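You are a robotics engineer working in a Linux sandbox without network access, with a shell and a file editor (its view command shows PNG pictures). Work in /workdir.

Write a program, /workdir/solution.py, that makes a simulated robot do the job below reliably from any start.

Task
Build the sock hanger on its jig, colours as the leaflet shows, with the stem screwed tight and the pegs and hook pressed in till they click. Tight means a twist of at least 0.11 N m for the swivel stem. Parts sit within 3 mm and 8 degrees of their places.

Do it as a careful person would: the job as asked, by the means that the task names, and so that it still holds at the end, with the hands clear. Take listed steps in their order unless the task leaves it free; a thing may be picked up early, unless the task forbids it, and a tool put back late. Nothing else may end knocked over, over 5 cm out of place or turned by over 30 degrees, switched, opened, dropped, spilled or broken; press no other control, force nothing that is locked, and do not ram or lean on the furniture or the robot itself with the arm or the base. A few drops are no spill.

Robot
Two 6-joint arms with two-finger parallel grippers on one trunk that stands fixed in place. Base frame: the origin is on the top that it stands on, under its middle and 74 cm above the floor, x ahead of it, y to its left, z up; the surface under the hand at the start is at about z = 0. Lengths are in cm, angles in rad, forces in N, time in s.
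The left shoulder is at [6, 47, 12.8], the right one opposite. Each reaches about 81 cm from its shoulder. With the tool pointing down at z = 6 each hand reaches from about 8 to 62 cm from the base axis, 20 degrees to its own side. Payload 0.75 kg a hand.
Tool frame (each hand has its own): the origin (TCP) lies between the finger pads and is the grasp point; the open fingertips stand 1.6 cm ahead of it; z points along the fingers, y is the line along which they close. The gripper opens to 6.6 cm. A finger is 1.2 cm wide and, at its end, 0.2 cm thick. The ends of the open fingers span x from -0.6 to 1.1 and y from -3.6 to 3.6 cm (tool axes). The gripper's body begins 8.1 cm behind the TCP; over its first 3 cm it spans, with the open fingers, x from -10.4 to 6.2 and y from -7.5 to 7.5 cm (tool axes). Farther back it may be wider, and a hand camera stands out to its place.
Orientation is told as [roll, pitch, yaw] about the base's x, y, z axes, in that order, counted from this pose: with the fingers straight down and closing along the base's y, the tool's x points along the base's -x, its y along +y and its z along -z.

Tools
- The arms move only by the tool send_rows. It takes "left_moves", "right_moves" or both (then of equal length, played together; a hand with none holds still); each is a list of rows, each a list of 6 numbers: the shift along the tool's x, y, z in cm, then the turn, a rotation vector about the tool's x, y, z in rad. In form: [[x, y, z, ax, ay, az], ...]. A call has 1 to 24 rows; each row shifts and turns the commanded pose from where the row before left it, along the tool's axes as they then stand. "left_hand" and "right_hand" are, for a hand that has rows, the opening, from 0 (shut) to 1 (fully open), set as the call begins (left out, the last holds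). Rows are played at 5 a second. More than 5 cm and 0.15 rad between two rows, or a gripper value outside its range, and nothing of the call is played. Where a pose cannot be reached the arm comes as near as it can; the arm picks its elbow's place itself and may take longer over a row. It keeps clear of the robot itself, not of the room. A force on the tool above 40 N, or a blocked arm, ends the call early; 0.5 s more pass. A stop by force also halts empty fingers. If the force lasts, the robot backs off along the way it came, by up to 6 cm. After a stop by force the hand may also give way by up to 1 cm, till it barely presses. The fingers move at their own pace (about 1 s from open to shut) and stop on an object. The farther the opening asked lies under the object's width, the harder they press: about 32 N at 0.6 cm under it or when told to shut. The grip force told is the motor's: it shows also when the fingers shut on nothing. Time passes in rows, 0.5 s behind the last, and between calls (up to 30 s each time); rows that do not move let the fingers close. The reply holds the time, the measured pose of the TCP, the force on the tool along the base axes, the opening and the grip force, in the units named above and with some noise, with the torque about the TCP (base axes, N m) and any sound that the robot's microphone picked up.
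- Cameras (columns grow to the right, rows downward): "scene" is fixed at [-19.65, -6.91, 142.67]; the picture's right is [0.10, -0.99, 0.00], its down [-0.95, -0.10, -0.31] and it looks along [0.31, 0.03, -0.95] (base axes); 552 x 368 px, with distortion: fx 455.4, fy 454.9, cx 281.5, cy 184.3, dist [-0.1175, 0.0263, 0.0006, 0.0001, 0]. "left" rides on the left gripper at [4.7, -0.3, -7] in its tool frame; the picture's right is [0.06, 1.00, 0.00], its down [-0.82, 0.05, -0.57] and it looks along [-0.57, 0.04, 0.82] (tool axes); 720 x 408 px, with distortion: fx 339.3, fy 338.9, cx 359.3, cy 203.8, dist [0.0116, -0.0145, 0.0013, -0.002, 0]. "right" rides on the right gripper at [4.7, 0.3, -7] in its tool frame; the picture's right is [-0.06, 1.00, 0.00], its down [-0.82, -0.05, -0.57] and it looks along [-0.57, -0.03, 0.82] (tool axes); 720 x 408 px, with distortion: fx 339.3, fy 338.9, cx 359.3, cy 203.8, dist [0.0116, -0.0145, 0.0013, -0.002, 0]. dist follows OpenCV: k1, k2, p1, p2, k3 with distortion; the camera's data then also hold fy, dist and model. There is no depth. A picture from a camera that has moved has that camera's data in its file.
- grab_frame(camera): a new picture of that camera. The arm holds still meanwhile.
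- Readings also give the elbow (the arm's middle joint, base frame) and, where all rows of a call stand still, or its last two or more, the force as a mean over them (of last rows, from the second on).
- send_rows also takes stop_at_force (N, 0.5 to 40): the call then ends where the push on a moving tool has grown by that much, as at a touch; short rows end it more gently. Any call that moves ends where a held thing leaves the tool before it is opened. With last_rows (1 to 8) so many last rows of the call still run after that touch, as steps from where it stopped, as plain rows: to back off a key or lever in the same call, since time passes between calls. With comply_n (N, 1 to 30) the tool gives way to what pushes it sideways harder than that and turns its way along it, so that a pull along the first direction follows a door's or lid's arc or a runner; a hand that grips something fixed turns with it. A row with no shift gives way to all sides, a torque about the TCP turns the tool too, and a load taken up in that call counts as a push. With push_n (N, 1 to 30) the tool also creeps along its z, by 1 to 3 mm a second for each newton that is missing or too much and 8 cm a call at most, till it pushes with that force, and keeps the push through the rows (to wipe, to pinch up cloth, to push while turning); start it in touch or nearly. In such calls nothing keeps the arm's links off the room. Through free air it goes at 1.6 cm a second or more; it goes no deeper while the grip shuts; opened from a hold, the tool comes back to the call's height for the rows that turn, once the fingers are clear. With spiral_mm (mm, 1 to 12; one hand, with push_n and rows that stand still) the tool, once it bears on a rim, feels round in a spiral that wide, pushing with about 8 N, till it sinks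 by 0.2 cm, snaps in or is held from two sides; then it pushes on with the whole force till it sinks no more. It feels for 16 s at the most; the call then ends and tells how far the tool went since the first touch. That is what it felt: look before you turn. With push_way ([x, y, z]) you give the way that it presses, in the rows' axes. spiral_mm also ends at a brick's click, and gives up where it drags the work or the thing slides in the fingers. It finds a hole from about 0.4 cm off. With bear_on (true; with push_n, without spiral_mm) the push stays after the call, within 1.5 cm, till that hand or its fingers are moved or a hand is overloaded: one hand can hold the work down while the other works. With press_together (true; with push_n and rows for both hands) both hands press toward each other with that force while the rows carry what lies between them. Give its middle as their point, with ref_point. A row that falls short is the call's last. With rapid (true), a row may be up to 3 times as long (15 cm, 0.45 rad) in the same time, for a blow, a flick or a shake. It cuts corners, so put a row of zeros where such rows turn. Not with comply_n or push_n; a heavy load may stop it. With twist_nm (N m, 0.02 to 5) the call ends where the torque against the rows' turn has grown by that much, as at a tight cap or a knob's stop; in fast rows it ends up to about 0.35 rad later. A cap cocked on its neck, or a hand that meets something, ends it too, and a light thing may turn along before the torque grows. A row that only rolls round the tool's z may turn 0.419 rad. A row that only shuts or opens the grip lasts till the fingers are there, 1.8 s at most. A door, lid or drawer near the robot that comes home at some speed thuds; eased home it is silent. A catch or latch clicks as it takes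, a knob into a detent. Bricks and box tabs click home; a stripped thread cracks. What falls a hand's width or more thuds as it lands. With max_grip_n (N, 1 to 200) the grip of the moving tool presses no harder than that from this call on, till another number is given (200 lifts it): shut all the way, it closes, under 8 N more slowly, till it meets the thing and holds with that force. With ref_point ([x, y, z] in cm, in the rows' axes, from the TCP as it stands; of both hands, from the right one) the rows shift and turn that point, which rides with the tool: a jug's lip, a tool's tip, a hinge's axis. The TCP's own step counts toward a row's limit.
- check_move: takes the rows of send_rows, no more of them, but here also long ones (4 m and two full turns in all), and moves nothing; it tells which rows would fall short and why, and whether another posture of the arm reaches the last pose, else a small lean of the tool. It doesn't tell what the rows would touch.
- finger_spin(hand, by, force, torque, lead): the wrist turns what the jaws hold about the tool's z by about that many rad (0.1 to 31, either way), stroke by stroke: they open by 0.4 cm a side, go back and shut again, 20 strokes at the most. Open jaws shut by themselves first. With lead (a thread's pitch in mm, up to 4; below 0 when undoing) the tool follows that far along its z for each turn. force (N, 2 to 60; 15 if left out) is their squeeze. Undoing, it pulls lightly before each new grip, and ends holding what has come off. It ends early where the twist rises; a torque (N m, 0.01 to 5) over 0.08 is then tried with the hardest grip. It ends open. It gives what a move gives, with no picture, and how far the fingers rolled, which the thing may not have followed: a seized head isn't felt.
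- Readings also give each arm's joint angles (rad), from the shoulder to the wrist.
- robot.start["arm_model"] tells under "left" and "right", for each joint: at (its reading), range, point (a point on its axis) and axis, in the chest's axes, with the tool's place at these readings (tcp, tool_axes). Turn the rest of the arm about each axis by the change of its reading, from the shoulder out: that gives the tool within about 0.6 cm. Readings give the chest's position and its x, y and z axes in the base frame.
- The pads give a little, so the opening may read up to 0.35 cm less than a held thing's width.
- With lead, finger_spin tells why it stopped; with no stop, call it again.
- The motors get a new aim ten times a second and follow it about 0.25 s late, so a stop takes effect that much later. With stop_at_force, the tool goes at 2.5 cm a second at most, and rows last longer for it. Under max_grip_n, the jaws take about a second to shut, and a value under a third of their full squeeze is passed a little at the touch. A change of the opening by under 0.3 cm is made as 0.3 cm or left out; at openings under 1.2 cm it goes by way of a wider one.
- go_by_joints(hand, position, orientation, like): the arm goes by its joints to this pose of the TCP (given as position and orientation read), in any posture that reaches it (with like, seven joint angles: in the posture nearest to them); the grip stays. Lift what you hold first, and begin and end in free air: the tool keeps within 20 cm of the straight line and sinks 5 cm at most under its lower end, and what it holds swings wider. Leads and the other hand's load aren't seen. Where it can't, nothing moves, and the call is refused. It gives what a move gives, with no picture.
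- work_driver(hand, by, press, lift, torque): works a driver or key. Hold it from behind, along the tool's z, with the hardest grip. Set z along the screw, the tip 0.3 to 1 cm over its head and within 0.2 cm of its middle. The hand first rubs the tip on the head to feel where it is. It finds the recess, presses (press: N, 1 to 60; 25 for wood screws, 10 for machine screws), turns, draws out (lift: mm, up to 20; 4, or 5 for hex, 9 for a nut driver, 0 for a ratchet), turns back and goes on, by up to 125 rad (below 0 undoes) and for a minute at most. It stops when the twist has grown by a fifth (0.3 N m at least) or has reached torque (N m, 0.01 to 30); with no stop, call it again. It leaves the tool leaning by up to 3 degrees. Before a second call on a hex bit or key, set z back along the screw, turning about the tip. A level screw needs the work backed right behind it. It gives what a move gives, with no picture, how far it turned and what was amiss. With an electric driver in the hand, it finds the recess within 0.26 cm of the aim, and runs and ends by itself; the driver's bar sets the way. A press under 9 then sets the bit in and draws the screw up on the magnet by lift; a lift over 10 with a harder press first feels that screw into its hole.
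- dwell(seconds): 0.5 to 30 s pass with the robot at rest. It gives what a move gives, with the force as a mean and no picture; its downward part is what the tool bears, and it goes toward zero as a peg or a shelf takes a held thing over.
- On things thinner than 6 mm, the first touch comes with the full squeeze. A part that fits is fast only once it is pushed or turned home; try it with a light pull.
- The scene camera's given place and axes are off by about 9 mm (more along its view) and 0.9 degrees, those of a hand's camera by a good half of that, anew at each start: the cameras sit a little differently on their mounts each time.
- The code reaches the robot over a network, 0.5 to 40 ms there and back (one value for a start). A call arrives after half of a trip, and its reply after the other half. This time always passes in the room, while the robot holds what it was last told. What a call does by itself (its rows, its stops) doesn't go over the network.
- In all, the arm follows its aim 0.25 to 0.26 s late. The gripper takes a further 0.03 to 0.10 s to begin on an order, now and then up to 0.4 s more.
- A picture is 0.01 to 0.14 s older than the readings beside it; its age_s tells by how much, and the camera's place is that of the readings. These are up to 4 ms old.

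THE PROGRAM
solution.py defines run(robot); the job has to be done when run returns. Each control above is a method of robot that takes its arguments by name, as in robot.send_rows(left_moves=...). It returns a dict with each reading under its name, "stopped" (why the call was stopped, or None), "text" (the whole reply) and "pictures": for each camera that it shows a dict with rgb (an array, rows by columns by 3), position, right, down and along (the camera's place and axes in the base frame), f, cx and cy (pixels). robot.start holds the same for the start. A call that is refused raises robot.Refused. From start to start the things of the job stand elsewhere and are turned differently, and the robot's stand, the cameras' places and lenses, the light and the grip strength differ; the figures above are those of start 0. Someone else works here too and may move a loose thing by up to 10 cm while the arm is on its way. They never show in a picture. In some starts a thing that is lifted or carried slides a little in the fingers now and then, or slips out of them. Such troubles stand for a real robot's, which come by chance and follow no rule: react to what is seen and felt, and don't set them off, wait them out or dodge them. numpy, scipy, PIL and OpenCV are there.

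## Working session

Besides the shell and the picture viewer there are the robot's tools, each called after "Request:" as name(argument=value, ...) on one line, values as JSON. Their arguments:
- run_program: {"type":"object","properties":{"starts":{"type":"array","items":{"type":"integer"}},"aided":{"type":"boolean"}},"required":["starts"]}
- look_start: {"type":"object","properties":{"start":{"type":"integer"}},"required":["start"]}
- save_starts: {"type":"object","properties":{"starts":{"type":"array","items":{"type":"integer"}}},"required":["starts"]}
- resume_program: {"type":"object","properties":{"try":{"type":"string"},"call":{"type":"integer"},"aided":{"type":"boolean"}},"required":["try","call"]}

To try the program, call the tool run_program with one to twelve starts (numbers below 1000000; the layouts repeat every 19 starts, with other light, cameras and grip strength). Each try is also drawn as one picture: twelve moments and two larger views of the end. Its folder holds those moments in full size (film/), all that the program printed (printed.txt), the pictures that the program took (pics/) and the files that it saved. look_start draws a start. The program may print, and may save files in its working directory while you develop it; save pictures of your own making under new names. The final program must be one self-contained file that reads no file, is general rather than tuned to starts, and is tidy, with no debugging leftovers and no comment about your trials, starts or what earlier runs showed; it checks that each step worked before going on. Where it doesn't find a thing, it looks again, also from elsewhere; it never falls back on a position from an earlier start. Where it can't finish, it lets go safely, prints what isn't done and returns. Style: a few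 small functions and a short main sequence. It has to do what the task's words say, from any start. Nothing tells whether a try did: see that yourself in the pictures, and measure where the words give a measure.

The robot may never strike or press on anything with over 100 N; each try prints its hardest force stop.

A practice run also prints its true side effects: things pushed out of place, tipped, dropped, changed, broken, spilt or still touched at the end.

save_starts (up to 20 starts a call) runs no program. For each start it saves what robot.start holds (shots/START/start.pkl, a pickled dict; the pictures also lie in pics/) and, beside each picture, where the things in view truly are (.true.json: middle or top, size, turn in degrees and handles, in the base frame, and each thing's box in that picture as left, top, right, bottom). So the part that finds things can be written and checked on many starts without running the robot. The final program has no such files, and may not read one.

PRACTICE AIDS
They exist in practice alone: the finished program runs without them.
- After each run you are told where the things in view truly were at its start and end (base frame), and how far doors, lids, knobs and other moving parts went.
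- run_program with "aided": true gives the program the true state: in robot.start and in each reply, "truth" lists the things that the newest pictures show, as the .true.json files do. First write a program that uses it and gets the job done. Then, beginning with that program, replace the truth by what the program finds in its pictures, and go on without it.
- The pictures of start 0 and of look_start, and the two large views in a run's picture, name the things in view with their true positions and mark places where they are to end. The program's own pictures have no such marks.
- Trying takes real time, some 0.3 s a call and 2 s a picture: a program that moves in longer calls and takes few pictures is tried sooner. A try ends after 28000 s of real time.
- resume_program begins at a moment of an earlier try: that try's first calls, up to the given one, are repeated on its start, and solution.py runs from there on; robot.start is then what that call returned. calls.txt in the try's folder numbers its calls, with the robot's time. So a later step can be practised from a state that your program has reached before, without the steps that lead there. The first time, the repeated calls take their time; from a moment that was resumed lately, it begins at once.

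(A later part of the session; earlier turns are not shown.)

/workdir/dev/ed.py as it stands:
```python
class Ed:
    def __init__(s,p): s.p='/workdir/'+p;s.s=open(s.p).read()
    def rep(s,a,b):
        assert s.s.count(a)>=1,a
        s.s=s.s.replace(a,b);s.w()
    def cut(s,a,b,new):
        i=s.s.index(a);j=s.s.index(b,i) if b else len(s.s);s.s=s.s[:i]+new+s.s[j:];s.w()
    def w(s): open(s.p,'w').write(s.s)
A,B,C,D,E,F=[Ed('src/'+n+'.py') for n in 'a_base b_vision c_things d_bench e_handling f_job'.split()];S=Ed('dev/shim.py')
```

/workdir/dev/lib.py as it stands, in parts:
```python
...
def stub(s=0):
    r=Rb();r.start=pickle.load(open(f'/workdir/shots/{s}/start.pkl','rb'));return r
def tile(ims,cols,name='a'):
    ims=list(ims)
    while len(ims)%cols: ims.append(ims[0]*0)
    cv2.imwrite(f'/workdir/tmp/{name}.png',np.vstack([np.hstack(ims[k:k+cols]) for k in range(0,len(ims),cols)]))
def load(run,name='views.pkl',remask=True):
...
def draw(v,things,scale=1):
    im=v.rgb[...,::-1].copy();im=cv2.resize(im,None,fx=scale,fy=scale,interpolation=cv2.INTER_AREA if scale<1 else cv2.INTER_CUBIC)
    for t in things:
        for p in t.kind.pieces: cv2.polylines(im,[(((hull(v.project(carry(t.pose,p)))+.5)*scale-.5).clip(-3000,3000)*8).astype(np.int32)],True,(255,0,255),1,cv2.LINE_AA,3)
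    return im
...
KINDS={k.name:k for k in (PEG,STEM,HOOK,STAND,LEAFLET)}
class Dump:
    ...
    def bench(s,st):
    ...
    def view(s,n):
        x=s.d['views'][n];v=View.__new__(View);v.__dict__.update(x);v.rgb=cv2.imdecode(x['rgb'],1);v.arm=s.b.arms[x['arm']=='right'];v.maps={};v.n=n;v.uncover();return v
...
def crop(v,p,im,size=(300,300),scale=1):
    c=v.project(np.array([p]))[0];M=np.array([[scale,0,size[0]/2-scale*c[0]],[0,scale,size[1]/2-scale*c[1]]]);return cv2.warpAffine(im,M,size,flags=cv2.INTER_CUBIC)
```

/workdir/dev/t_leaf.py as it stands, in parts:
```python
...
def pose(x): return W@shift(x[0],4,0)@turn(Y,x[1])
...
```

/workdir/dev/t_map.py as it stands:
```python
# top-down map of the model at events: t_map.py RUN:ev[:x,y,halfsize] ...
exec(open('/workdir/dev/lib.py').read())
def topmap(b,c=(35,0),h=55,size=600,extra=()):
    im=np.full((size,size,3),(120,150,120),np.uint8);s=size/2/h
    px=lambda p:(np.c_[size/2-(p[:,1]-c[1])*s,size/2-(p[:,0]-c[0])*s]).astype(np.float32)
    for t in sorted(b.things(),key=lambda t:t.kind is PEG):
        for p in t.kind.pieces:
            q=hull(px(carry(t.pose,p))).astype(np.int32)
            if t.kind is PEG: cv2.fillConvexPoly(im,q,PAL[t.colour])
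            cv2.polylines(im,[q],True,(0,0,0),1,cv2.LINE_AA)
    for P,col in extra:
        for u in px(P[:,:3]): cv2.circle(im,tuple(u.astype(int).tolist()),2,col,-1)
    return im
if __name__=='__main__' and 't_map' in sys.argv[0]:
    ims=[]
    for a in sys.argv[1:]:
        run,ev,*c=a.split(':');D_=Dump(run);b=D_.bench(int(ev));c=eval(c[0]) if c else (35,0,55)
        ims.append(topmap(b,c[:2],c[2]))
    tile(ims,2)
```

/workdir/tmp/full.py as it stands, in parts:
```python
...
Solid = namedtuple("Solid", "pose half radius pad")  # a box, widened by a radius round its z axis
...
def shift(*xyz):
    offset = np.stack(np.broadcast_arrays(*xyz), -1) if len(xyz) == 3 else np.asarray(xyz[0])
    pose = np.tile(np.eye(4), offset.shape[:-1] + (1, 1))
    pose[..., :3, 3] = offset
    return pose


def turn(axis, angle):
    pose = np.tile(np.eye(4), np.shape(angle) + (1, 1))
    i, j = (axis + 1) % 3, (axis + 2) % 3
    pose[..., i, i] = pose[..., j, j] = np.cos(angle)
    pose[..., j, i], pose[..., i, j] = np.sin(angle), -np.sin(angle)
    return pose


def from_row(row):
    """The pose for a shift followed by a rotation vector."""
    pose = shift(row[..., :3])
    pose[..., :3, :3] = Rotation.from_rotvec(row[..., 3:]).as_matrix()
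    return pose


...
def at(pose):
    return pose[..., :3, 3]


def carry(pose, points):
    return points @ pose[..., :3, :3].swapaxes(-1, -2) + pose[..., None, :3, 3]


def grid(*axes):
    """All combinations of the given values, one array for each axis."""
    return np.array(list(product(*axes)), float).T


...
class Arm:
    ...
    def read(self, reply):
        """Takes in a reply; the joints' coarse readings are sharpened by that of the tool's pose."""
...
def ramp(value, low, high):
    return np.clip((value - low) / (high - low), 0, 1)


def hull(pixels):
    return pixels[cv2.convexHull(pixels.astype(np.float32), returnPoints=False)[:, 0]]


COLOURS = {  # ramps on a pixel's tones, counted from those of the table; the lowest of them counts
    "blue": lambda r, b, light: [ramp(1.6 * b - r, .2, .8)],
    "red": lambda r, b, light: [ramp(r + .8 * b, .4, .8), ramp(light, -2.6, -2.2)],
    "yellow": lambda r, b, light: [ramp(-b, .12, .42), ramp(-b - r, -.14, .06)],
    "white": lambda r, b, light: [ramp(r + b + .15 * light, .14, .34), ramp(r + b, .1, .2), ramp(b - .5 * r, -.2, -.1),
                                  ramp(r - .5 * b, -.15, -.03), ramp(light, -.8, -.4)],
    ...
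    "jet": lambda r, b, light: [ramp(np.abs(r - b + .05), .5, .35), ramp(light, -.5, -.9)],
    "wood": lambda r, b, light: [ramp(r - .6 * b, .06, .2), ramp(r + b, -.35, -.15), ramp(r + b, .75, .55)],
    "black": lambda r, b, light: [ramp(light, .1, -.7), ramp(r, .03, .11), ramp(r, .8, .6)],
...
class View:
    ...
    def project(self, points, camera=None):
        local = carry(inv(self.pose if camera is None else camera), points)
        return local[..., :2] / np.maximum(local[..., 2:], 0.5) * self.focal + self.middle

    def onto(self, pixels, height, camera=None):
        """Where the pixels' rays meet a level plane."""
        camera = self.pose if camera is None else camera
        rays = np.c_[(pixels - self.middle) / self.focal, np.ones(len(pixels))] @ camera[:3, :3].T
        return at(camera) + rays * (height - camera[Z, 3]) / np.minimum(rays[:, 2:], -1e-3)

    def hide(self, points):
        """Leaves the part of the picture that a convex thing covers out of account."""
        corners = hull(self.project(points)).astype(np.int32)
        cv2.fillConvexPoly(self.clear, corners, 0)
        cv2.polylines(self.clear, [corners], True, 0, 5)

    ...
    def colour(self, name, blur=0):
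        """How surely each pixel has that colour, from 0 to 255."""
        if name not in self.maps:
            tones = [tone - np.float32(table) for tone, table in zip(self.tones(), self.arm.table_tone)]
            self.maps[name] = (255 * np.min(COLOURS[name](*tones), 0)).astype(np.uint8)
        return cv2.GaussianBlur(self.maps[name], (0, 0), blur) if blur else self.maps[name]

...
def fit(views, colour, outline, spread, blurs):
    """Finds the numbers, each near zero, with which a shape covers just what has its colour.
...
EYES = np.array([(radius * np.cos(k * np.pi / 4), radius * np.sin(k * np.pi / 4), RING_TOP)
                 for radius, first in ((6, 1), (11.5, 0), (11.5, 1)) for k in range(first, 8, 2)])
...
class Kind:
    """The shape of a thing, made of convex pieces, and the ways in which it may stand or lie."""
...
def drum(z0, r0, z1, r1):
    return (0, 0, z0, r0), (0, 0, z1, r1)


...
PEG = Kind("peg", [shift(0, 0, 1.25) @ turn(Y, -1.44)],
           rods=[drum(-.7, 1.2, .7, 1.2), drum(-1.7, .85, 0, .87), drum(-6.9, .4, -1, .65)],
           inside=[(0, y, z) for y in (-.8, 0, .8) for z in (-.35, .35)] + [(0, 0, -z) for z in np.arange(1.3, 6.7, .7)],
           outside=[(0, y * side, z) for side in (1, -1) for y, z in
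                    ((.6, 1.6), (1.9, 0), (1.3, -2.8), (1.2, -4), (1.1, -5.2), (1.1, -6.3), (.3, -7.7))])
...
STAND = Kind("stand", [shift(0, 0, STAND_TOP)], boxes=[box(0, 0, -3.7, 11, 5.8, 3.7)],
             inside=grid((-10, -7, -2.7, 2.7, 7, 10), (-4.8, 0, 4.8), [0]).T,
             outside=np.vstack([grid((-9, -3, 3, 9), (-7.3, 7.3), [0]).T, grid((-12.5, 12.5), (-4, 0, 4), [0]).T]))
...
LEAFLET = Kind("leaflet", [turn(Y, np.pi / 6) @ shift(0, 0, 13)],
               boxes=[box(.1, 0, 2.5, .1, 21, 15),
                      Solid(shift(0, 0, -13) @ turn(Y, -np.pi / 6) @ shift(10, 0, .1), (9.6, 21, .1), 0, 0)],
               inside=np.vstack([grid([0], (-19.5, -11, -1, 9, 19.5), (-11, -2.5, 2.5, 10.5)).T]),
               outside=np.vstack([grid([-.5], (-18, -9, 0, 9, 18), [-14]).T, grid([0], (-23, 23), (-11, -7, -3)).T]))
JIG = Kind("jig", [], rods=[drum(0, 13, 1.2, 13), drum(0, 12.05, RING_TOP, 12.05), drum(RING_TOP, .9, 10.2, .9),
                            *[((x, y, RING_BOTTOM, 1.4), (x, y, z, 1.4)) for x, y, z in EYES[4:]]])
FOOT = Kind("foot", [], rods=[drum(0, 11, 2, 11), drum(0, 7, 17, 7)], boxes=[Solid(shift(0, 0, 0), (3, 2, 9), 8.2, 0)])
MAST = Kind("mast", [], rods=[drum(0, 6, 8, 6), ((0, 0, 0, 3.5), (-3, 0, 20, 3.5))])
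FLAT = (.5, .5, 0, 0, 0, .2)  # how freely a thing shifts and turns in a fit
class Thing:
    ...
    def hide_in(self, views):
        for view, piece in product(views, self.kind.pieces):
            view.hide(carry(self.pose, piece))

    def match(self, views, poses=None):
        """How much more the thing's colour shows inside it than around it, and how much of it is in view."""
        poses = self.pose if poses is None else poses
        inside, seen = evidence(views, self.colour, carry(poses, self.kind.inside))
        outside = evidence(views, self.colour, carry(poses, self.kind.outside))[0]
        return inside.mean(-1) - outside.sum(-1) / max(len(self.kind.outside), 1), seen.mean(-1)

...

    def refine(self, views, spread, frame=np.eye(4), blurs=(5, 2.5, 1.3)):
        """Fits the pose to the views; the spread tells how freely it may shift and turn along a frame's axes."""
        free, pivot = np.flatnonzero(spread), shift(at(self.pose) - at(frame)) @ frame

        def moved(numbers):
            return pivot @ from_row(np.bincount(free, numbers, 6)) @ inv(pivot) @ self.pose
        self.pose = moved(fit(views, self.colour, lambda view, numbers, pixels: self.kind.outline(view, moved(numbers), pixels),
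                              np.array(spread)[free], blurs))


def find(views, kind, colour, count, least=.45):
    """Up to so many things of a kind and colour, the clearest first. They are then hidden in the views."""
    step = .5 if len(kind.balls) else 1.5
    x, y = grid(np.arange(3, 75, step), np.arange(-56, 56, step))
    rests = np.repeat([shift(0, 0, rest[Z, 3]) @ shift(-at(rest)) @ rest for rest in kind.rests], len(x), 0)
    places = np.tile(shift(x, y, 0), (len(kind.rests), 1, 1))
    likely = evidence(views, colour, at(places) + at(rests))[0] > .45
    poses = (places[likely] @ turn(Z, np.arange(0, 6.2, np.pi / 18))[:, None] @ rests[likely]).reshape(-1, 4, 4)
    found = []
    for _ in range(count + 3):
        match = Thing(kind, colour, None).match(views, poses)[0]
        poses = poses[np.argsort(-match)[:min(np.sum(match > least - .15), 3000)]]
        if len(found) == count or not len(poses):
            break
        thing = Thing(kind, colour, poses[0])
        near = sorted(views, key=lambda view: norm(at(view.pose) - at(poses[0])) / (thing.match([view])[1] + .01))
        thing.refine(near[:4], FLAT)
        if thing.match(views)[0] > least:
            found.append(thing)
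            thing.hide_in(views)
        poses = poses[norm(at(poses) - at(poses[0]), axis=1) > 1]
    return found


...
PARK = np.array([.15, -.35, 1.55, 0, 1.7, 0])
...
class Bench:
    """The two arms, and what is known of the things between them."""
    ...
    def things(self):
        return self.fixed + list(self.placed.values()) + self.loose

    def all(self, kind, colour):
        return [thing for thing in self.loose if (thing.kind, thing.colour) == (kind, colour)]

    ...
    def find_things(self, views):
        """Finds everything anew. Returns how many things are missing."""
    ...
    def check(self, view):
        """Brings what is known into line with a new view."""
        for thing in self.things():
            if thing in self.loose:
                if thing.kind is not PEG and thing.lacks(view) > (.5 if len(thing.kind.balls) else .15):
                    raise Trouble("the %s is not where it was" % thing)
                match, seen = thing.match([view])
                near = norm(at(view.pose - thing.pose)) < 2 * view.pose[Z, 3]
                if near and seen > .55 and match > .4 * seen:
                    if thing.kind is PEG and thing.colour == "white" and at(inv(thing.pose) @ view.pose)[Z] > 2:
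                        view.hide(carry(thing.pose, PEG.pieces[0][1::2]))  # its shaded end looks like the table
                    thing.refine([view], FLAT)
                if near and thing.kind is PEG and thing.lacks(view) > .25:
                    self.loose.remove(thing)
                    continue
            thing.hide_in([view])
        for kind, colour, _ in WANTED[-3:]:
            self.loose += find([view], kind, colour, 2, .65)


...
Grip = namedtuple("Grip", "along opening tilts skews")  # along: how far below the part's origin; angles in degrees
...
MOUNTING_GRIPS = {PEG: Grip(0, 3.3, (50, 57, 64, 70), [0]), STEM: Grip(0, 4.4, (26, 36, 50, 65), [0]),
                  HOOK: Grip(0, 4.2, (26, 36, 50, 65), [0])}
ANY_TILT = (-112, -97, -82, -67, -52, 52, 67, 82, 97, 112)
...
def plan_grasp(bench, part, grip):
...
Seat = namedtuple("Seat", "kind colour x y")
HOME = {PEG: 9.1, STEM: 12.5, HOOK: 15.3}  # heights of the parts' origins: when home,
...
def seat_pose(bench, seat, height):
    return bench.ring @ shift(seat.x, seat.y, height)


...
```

View /workdir/tmp/a.png

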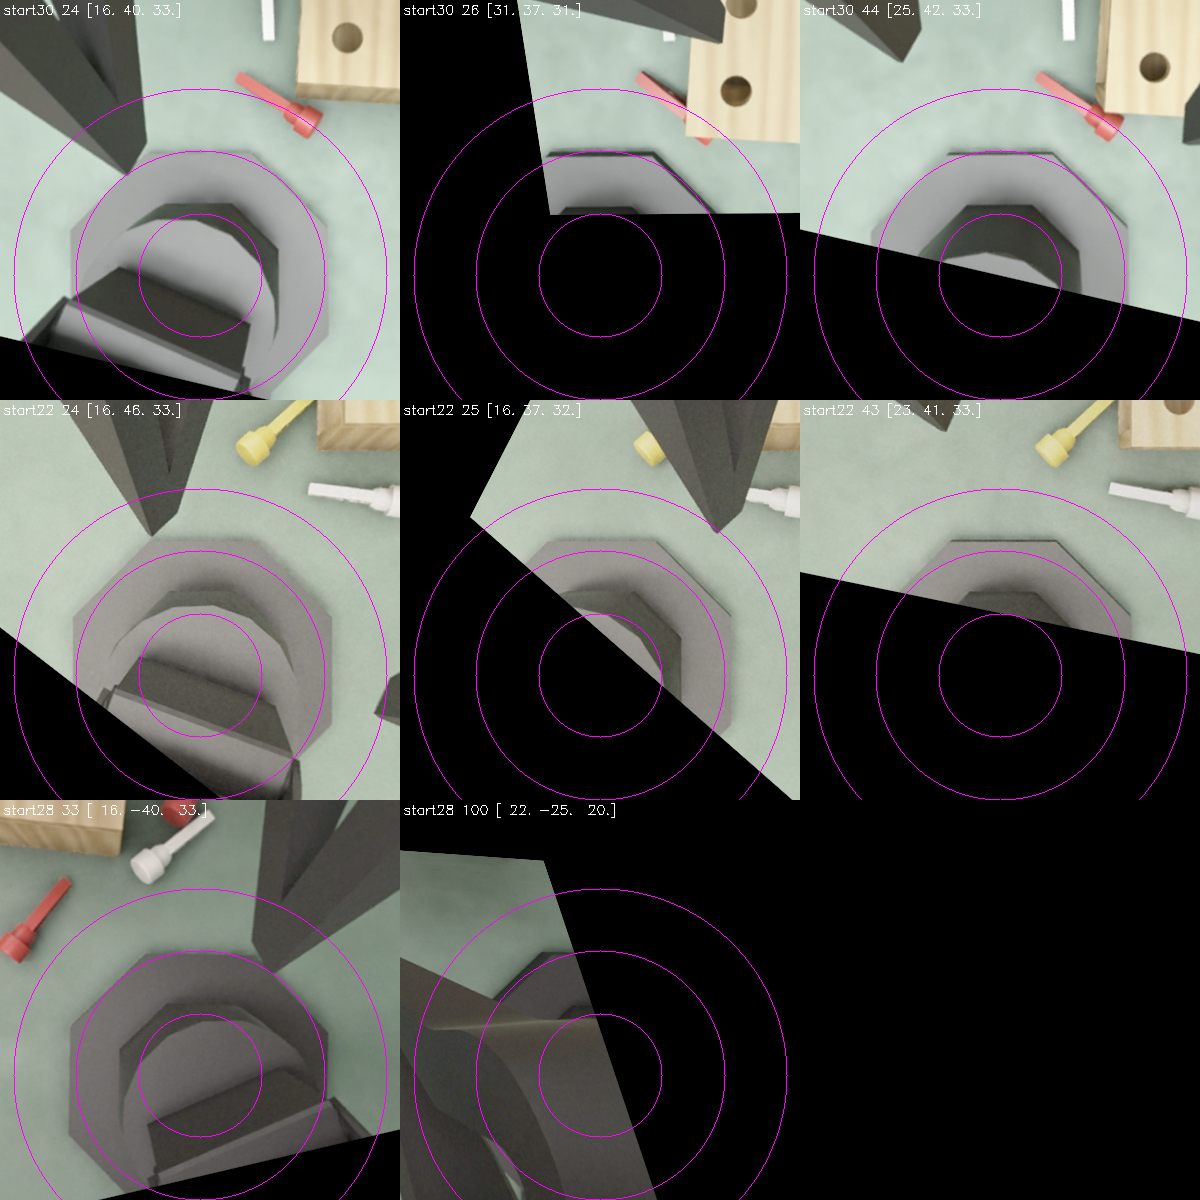

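```bash
cd /workdir && ls tmp/things*.pkl | wc -l && cat > dev/t_p3.py <<'EOF'
# per-peg feasibility by grip family, other pegs removed
exec(open('/workdir/dev/t_map.py').read())
FOOT.solids=Kind("foot", [], rods=[drum(0, 11, .6, 11), drum(0, 8, 17, 8)]).solids
def layout(s,full=True):
    b=Bench(stub(0));th,b.ring=pickle.load(open(f'/workdir/tmp/things{s}.pkl','rb'));b.loose=[Thing(KINDS[k],c,P) for k,c,P in th];b.unseen=[];b.fixed.append(Thing(JIG,None,b.ring))
    for a in b.arms: a.q=PARK
    if full:
        for x,y,_ in EYES: s_=Seat(PEG,'red',x,y);b.placed[s_]=Thing(PEG,'red',seat_pose(b,s_,HOME[PEG]))
    return b
if 't_p3' in sys.argv[0]:
  out=[]
  for s in map(int,sys.argv[1:]):
    b=layout(s);pegs=[t for t in b.loose if t.kind is PEG];rest=[t for t in b.loose if t.kind is not PEG];P=dict(b.placed)
    for p in pegs:
        b.loose=rest+[p];r=lambda gs:max([m.room for m in (plan_grasp(b,p,g) for g in gs) if m],default=-9)
        b.placed=P
        t=r([MOUNTING_GRIPS[PEG]])
        if t>.5: out.append((s,t,*[1]*5));continue
        G0=[Grip(0,3.2,ANY_TILT,[0])]+[Grip(a,2.2,ANY_TILT,[0]) for a in (2.4,3.6,4.8)]
        f=r(G0)
        if f>.5: out.append((s,t,f,*[1]*4));continue
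        f2=r([Grip(5.8,1.9,ANY_TILT,[0]),Grip(4.8,2.0,ANY_TILT,[0])])
        f3=r([Grip(a,2.6,ANY_TILT,[-15,15]) for a in (2.4,3.6,4.8)]);f4=r([Grip(a,3.2,ANY_TILT,[-30,30]) for a in (2.4,3.6,4.8)])
        b.placed={};f5=r(G0)
        out.append((s,t,f,f2,f3,f4,f5));print(s,at(p.pose)[:2].round(),np.array(out[-1][1:]),flush=True)
  out=np.array(out);print(len(out),'take',(out[:,1]>.5).sum(),'free',(out[:,2]>.5).sum())
EOF
(OMP_NUM_THREADS=1 python dev/t_p3.py 0 1 2 3 4 5 6 7 8 9 > tmp/o1.txt &  OMP_NUM_THREADS=1 python dev/t_p3.py 10 11 12 13 14 15 16 17 18 > tmp/o2.txt; wait); cat tmp/o1.txt tmp/o2.txt
```

```text
12
0 [23. 36.] [-3.1   0.43 -0.62 -0.59  0.13  0.43]
0 [ 42. -29.] [-0.69 -0.67 -0.7  -0.67 -0.69 -0.67]
0 [ 29. -18.] [-0.6   0.13 -0.73  0.36  0.72  0.13]
0 [ 18. -36.] [-9.21  0.49 -0.61 -0.1  -0.5   0.49]
1 [ 34. -42.] [-0.69 -0.18 -0.61 -0.6  -0.6  -0.18]
1 [11. 18.] [-0.69 -0.69 -0.72 -0.69 -0.7  -0.69]
1 [34. 11.] [-0.21 -0.1  -1.53 -0.12 -0.1  -0.08]
1 [19. 14.] [-0.68 -0.18 -0.62 -0.63 -0.69 -0.18]
2 [54. -1.] [-9.    0.18 -9.   -0.11 -0.28  0.8 ]
3 [48. 29.] [-0.71  0.15 -0.37 -0.01  0.39  0.15]
3 [38. 24.] [-0.7  -0.34 -0.61 -0.6  -0.56 -0.59]
4 [ 43. -13.] [-0.59 -0.08 -0.67 -0.59 -0.59 -0.08]
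4 [ 31. -11.] [ 0.41  0.3  -0.69  0.37  0.21  0.61]
4 [28. 31.] [-0.72 -0.7  -0.68 -0.62 -0.67 -0.7 ]
4 [45. 27.] [-0.79  0.47  0.51  0.6   0.8   0.47]
4 [37. 23.] [-0.26 -0.35 -0.04 -0.45 -0.32 -0.31]
5 [ 48. -39.] [-0.68  0.41 -0.59  0.06  0.17  0.41]
5 [30. 34.] [ 0.15  0.14 -0.61 -0.6  -0.17  0.14]
6 [ 37. -14.] [-0.64 -0.41 -0.66 -0.5  -0.56 -0.41]
7 [26. 17.] [ 0.26  0.26 -0.58  0.29  0.04  0.26]
7 [17. 24.] [-0.71 -0.33 -0.64 -0.6  -0.69 -0.33]
7 [47.  1.] [-0.21  0.31 -9.    0.8   0.43  0.74]
8 [22. 27.] [-0.68 -0.14 -0.61 -0.7  -0.64 -0.14]
8 [24. 39.] [-2.12 -0.59 -0.62 -0.62 -0.61 -0.59]
8 [53. -9.] [-0.82  0.48 -9.    0.65  0.24  0.48]
8 [54. -6.] [-9.   -0.61 -0.72 -0.56 -0.69 -0.61]
9 [ 37. -43.] [-0.71 -0.58 -0.62 -0.59 -0.6  -0.58]
9 [38. 14.] [-0.02  0.31 -1.13 -0.33  0.16  0.31]
119 take 49 free 91
11 [18. 38.] [-0.68 -0.4  -0.56 -0.25 -0.37 -0.4 ]
11 [37. 23.] [-0.62  0.48 -0.93  0.48  0.55  0.4 ]
11 [ 33. -14.] [-0.69  0.06 -0.18  0.32  0.8   0.06]Traceback (most recent call last):
  File "/workdir/dev/t_p3.py", line 13, in <module>
    b=layout(s);pegs=[t for t in b.loose if t.kind is PEG];rest=[t for t in b.loose if t.kind is not PEG];P=dict(b.placed)
  File "/workdir/dev/t_p3.py", line 5, in layout
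    b=Bench(stub(0));th,b.ring=pickle.load(open(f'/workdir/tmp/things{s}.pkl','rb'));b.loose=[Thing(KINDS[k],c,P) for k,c,P in th];b.unseen=[];b.fixed.append(Thing(JIG,None,b.ring))
                                           ~~~~^^^^^^^^^^^^^^^^^^^^^^^^^^^^^^^^^^^^
FileNotFoundError: [Errno 2] No such file or directory: '/workdir/tmp/things12.pkl'
```

```bash
cd /workdir && cat > dev/t_p4.py <<'EOF'
exec(open('/workdir/dev/t_p3.py').read())
ims=[]
for s in range(12):
    b=layout(s,False);im=topmap(b,(33,0),50,500)[90:410];cv2.putText(im,str(s),(3,14),0,.5,(255,255,255));ims.append(im)
tile(ims,3)
EOF
OMP_NUM_THREADS=1 python dev/t_p4.py
```

```text
(no output)
```

View /workdir/tmp/a.png

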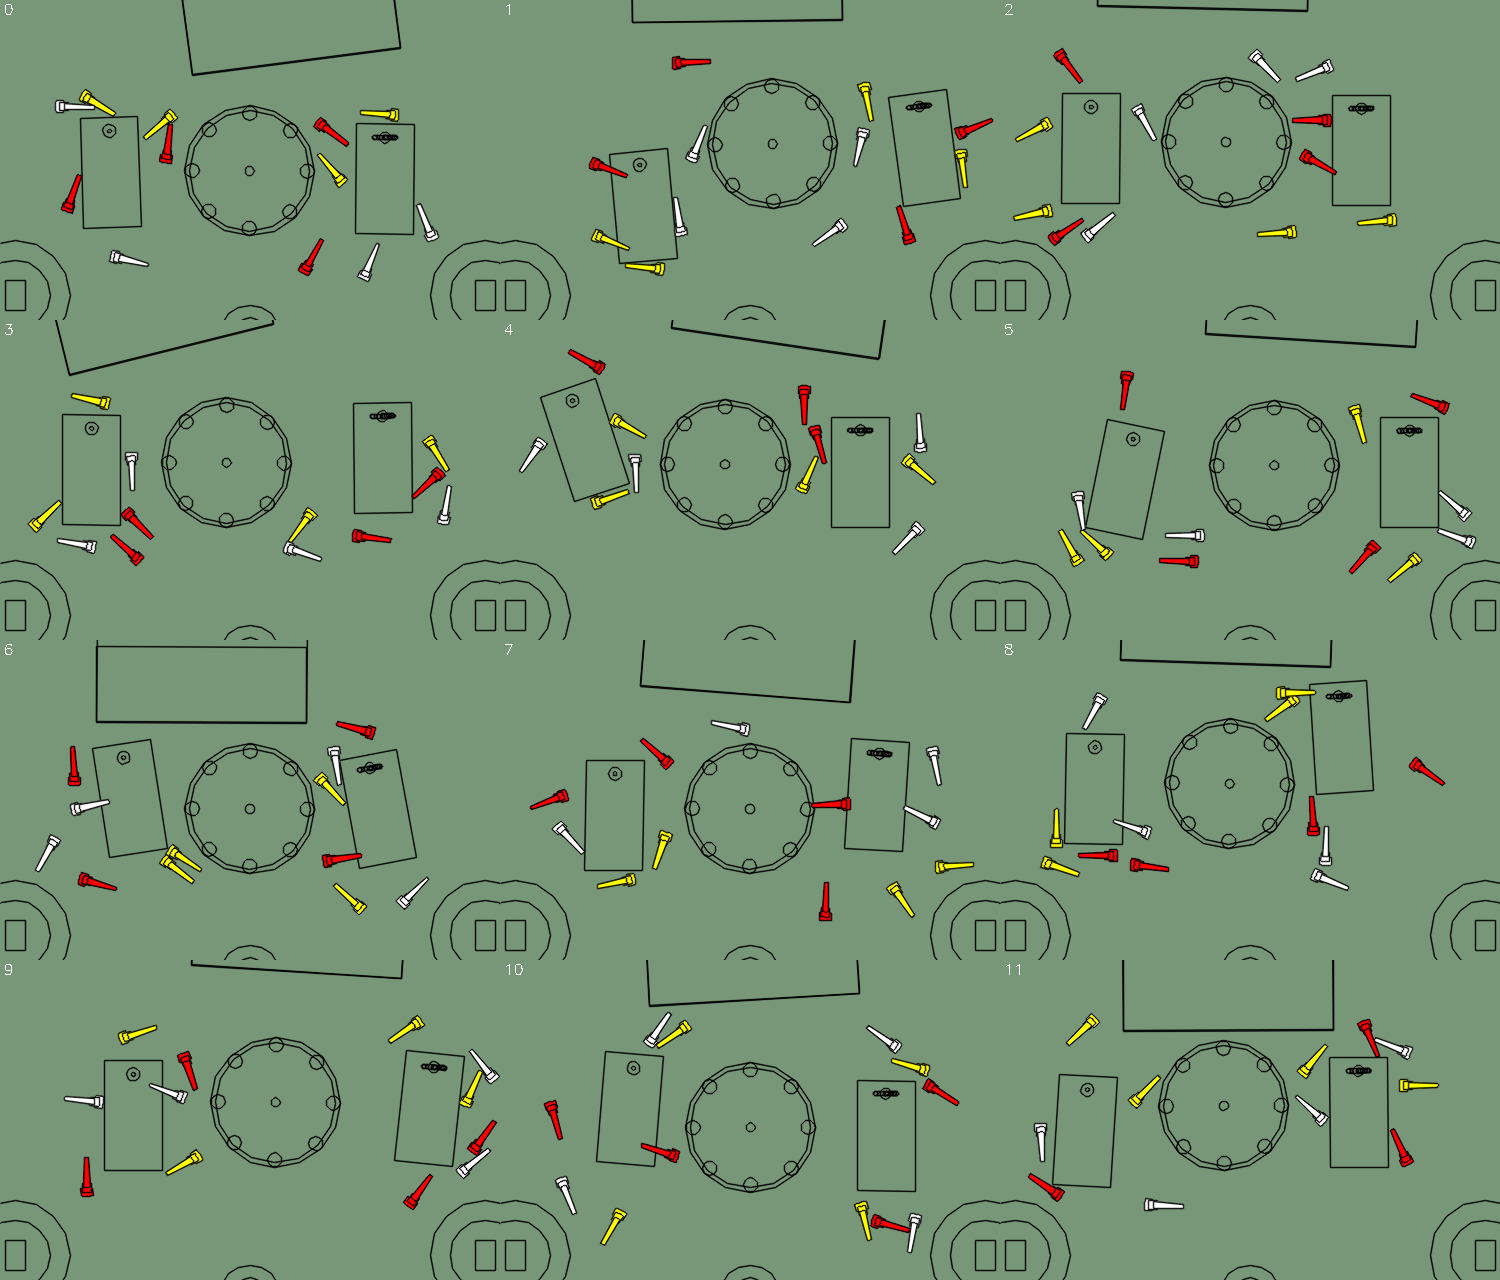

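```bash
cd /workdir && cat > dev/t_st.py <<'EOF'
# refit of stands from check views
exec(open('/workdir/dev/lib.py').read())
import os
if os.environ.get('P'): exec(open(os.environ['P']).read())
rng=np.random.default_rng(1);R=[];ims=[]
for run in sys.argv[1:]:
    D_=Dump(run)
    for e,ev in enumerate(D_.ev):
        if ev['name']!='check': continue
        b=D_.bench(e);v=D_.view(int(ev['args'][1][4:]))
        for t in b.things():
            if t.kind is not STAND and t.kind is not PEG and t.kind is not LEAFLET: t.hide_in([v])
        for st in b.all(STAND,'wood'):
            m,seen=st.match([v]);T=[x for x in v.truth if x['name']=='peg stand' and norm(x['centre'][:2]-at(st.pose)[:2])<7]
            if seen<.1 or not T: continue
            c=carry(D_.W,np.array([T[0]['centre']]))[0];p0=st.pose.copy();spot=v.onto(np.array([[360,140.]]),1)[0]
            corners=carry(p0,grid((-11,-5,0,5,11),(-5.8,5.8),[0]).T);k=norm(corners-spot,axis=1).argmin();loc=carry(inv(p0),corners[k:k+1])
            if norm((corners[k]-spot)[:2])>9: continue
            t0=time.time();st.refine([v],(.7,.7,0,0,0,.05),blurs=(12,5,2));d0=norm(carry(st.pose,loc)-corners[k]);e1=norm((at(st.pose)-c)[:2]);p1=st.pose.copy()
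            st.pose=shift(*rng.normal(0,1.2,2),0)@p0@turn(Z,rng.normal(0,.06));dp=norm(carry(st.pose,loc)-corners[k]);st.refine([v],(.7,.7,0,0,0,.05),blurs=(12,5,2));d1=norm(carry(st.pose,loc)-corners[k])
            R.append((seen,norm((at(p0)-c)[:2]),e1,d0,dp,d1,(time.time()-t0)/2))
            if e1>R[-1][1]+.35 or R[-1][1]>1:
                print(run,e,np.array(R[-1]));st.pose=p1
                if e1>R[-1][1]+.35 and len(ims)<8: ims.append(cv2.resize(np.hstack([draw(v,[st]),np.dstack([v.colour('wood')*v.clear]*3)]),None,fx=.5,fy=.5))
R=np.array(R);print(len(R));print('seen e0 e1 drift pert after t');print(np.percentile(R,[10,50,75,90,97,100],0))
if ims: tile(ims,2)
EOF
OMP_NUM_THREADS=1 timeout 550 python dev/t_st.py 034_start19 034_start23 034_start30 034_start22 034_start28
```

```text
034_start19 182 [0.17 1.95 0.05 1.57 0.82 1.57 0.03]
034_start19 202 [0.33 1.95 0.35 2.91 0.98 2.9  0.05]
034_start19 204 [0.11 1.95 0.85 3.34 2.23 3.12 0.05]
034_start30 79 [0.28 1.84 0.06 1.35 1.79 1.36 0.05]
034_start30 81 [0.33 1.84 0.07 1.31 0.28 1.3  0.05]
034_start30 84 [0.61 1.84 0.06 1.4  1.15 1.41 0.05]
034_start28 62 [0.33 0.09 1.34 1.34 1.35 1.26 0.04]
034_start28 104 [0.11 0.09 0.57 0.54 0.83 0.58 0.04]
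034_start28 219 [0.11 0.09 1.18 1.24 0.94 1.23 0.05]
54
seen e0 e1 drift pert after t
[[0.11 0.02 0.04 0.03 0.5  0.03 0.04]
 [0.22 0.09 0.11 0.12 1.28 0.13 0.05]
 [0.39 0.15 0.17 0.54 1.81 0.61 0.05]
 [0.59 1.55 0.33 1.33 2.53 1.3  0.05]
 [0.63 1.95 0.98 2.12 3.   2.11 0.06]
 [0.72 1.95 1.34 3.34 4.06 3.12 0.07]]
```

View /workdir/tmp/a.png

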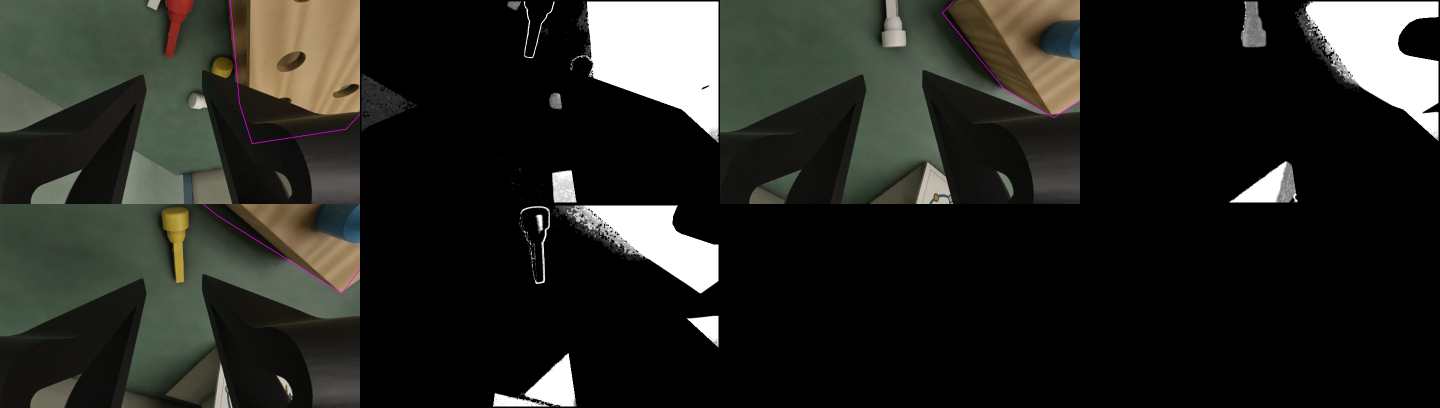

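```bash
cd /workdir && cat dev/t_s5.py; cat > tmp/p.py <<'EOF'
COLOURS["wood"]=lambda r, b, light: [ramp(r - .6 * b + .2 * np.minimum(light, 0), .1, .24), ramp(r + b, -.35, -.15), ramp(r + b, .75, .55)]
EOF
P=tmp/p.py OMP_NUM_THREADS=1 timeout 550 python dev/t_st.py 034_start19 034_start23 034_start30 034_start22 034_start28 034_start20 034_start26 034_start27 032_start5 032_start6 032_start2 032_start10
```

```text
# replay find_things on dumped surveys and compare with the truth: t_s5.py RUN...
exec(open('/workdir/dev/lib.py').read())
import os
if os.environ.get('P'): exec(open(os.environ['P']).read())
MID={'peg':-3.1,'stem':-.6,'hook':3.2,'stand':-3.1}
for run in sys.argv[1:]:
    D_=Dump(run);done=set()
    for e,E_ in enumerate(D_.ev):
        if E_['name']=='survey': first=E_['view']
        if E_['name']!='find_things' or first in done: continue
        done.add(first);b=D_.bench(e);V=[D_.view(n) for n in range(first,E_['view'])];t=time.time();miss=b.find_things(V)
        T={}
        for v in V:
            for x in v.truth: T[x['name'],tuple(np.round(np.array(x['centre'])/1.).tolist())]=(x['name'],carry(D_.W,np.array([x['centre']]))[0])
        out=[]
        for th in b.loose:
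            if th.kind is LEAFLET: continue
            c=at(th.pose@shift(0,0,MID[th.kind.name]));d=min([norm(p-c) for n,p in T.values() if n.endswith(th.kind.name)] or [99])
            if d>.6: out.append('%s %s off %.1f'%(th,c,d))
        lack=[(k.name,c) for k,c,n in WANTED if len(b.all(k,c))+sum((p.kind,p.colour)==(k,c) for p in b.placed.values())<n]
        print(run,e,'missing',lack,out,'stem %.2f'%b.all(STEM,'black')[0].match([D_.view(v.n) for v in V])[0] if b.all(STEM,'black') else '','%.1fs'%(time.time()-t))
034_start19 182 [0.17 1.95 0.04 1.54 0.82 1.54 0.04]
034_start19 202 [0.33 1.95 0.08 2.68 0.98 2.67 0.04]
034_start19 204 [0.11 1.95 0.14 2.68 2.23 2.68 0.04]
034_start30 79 [0.28 1.84 0.03 1.37 1.79 1.37 0.05]
034_start30 81 [0.33 1.84 0.06 1.33 0.28 1.33 0.05]
034_start30 84 [0.61 1.84 0.04 1.39 1.15 1.39 0.04]
034_start28 62 [0.33 0.09 1.83 1.91 1.35 1.91 0.04]
032_start2 81 [0.17 0.04 0.39 0.36 1.09 0.43 0.05]
032_start10 224 [0.17 0.06 0.54 0.64 2.12 0.65 0.06]
032_start10 228 [0.17 0.06 0.58 0.66 1.8  0.65 0.05]
135
seen e0 e1 drift pert after t
[[0.11 0.03 0.03 0.02 0.52 0.03 0.04]
 [0.22 0.09 0.09 0.1  1.35 0.11 0.04]
 [0.39 0.13 0.15 0.19 1.85 0.22 0.05]
 [0.59 0.22 0.23 0.48 2.53 0.77 0.06]
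 [0.67 1.84 0.31 1.39 3.34 1.54 0.06]
 [0.72 1.95 1.83 2.68 4.06 2.68 0.08]]
```

View /workdir/tmp/a.png

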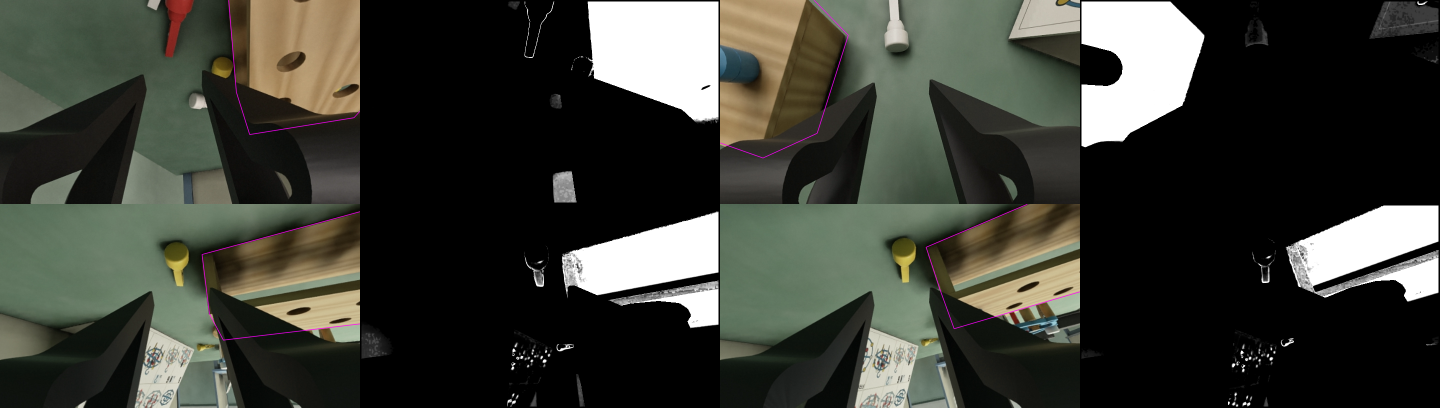

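```bash
cd /workdir && cat > tmp/e.py <<'EOF'
exec(open('/workdir/dev/ed.py').read())
B.rep('''"wood": lambda r, b, light: [ramp(r - .6 * b, .06, .2), ramp(r + b, -.35, -.15), ramp(r + b, .75, .55)],''',
'''"wood": lambda r, b, light: [ramp(r - .6 * b + .2 * np.minimum(light, 0), .1, .24), ramp(r + b, -.35, -.15),
                                 ramp(r + b, .75, .55)],''')
B.rep('''    def hide(self, points):
        """Leaves the part of the picture that a convex thing covers out of account."""
        corners = hull(self.project(points)).astype(np.int32)
''','''    def corners(self, points):
        return hull(self.project(points)).round().astype(np.int32)

    def hide(self, points):
        """Leaves the part of the picture that a convex thing covers out of account."""
        corners = self.corners(points)
''')
C.rep('''FOOT = Kind("foot", [], rods=[drum(0, 11, 2, 11), drum(0, 7, 17, 7)], boxes=[Solid(shift(0, 0, 0), (3, 2, 9), 8.2, 0)])''',
'''FOOT = Kind("foot", [], rods=[drum(0, 11.2, .7, 11.2), drum(0, 8, 17, 8)])''')
C.cut('''    def refine(self, views''','''def find(views''','''    def support(self, views):
        """How many of the pixels that the thing covers have its colour, less those that have not."""
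        total = 0
        for view in views:
            shape = np.zeros_like(view.clear)
            for piece in self.kind.pieces:
                cv2.fillConvexPoly(shape, view.corners(carry(self.pose, piece)), 1)
            total += np.sum(view.colour(self.colour)[shape & view.clear > 0] / 128 - 1)
        return total

    def refine(self, views, spread, frame=np.eye(4), blurs=(5, 2.5, 1.3)):
        """Fits the pose to the views; the spread tells how freely it may shift and turn along a frame's axes."""
        free, pivot = np.flatnonzero(spread), shift(at(self.pose) - at(frame)) @ frame

        def moved(numbers):
            return pivot @ from_row(np.bincount(free, numbers, 6)) @ inv(pivot) @ self.pose

        def outline(view, numbers, pixels):
            return self.kind.outline(view, moved(numbers), pixels)
        self.pose = moved(fit(views, self.colour, outline, np.array(spread)[free], blurs))

    def refine_at_rest(self, views):
        """Fits the pose of a thing that stands or lies; a peg is also tried end for end."""
        self.refine(views, FLAT)
        if self.kind is PEG:
            middle = shift(at(self.pose @ shift(0, 0, -3.1)))
            turned = Thing(PEG, self.colour, middle @ turn(Z, np.pi) @ inv(middle) @ self.pose)
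            turned.refine(views, FLAT)
            self.pose = max(self, turned, key=lambda peg: peg.support(views)).pose


''')
C.rep('thing.refine(near[:4], FLAT)','thing.refine_at_rest(near[:4])')
D.rep('''                    thing.refine([view], FLAT)
''','''                    thing.refine_at_rest([view])
''')
EOF
python tmp/e.py; cat > dev/t_fl.py <<'EOF'
# flips chosen by refine_at_rest in surveys and checks
exec(open('/workdir/dev/lib.py').read())
ims=[];R=[]
def rr(self,views):
    self.refine(views,FLAT)
    if self.kind is PEG:
        middle = shift(at(self.pose @ shift(0, 0, -3.1)))
        turned = Thing(PEG, self.colour, middle @ turn(Z, np.pi) @ inv(middle) @ self.pose)
        turned.refine(views, FLAT);a,b=self.support(views),turned.support(views)
        if self.match(views)[0]>.4:
          R.append(b/max(a,1))
          if b>.93*a:
            v=max(views,key=lambda v:self.support([v]));p=at(middle);s=norm(at(v.pose)-p)/339*15;m=np.dstack([v.colour(self.colour)]*3);m[v.clear==0]=m[v.clear==0]//3+np.uint8([90,0,0])
            im=np.hstack([crop(v,p,x,(170,170),s) for x in (draw(v,[self]),draw(v,[turned]),m)]);cv2.putText(im,'%s %d %d n%d'%(tag,a,b,len(views)),(3,12),0,.42,(255,255,255));ims.append(im)
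        if b>a: self.pose=turned.pose
Thing.refine_at_rest=rr
for run in sys.argv[1:]:
    D_=Dump(run);n=0
    for e,ev in enumerate(D_.ev):
        tag='%s:%d'%(run[9:],e)
        if ev['name']=='survey': first=ev['view'];n+=1
        if ev['name']=='find_things' and n<3: D_.bench(e).find_things([D_.view(k) for k in range(first,ev['view'])])
        if ev['name']=='check':
            with suppress(Trouble): D_.bench(e).check(D_.view(int(ev['args'][1][4:])))
print(len(R),np.percentile(R,[5,25,50,75,95,99]),len(ims));tile(ims[:24],3)
EOF
OMP_NUM_THREADS=1 timeout 570 python dev/t_fl.py 034_start19 034_start23 034_start30 034_start22 034_start28 034_start20 034_start26 034_start27
```

```text
434 [ -0.48   0.39   0.48   0.58   0.86 164.84] 18
```

View /workdir/tmp/a.png

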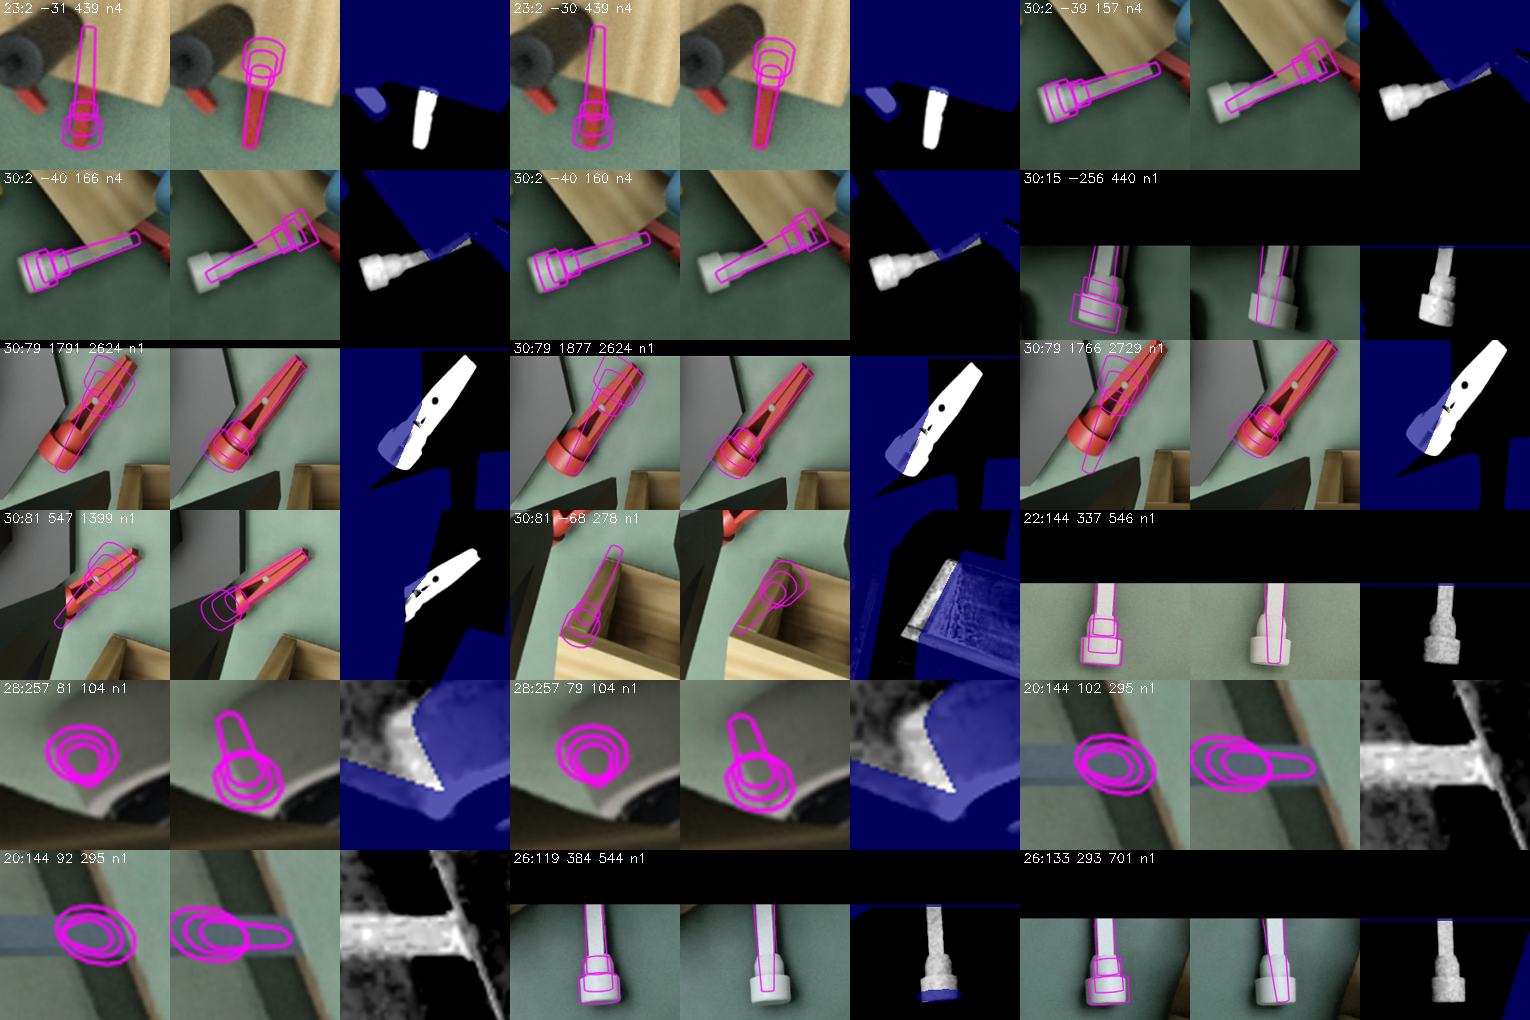

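```bash
cd /workdir && cat > tmp/e.py <<'EOF'
exec(open('/workdir/dev/ed.py').read())
C.rep('''total += np.sum(view.colour(self.colour)[shape & view.clear > 0] / 128 - 1)''','''total += np.sum(np.where(view.colour(self.colour)[shape & view.clear > 0] > 50, 1, -.6))''')
EOF
python tmp/e.py; OMP_NUM_THREADS=1 timeout 570 python dev/t_fl.py 034_start19 034_start23 034_start30 034_start22 034_start28 034_start20 034_start26 034_start27 032_start5 032_start6 032_start2 032_start10
```

```text
694 [0.41 0.52 0.57 0.63 0.77 1.25] 21
```

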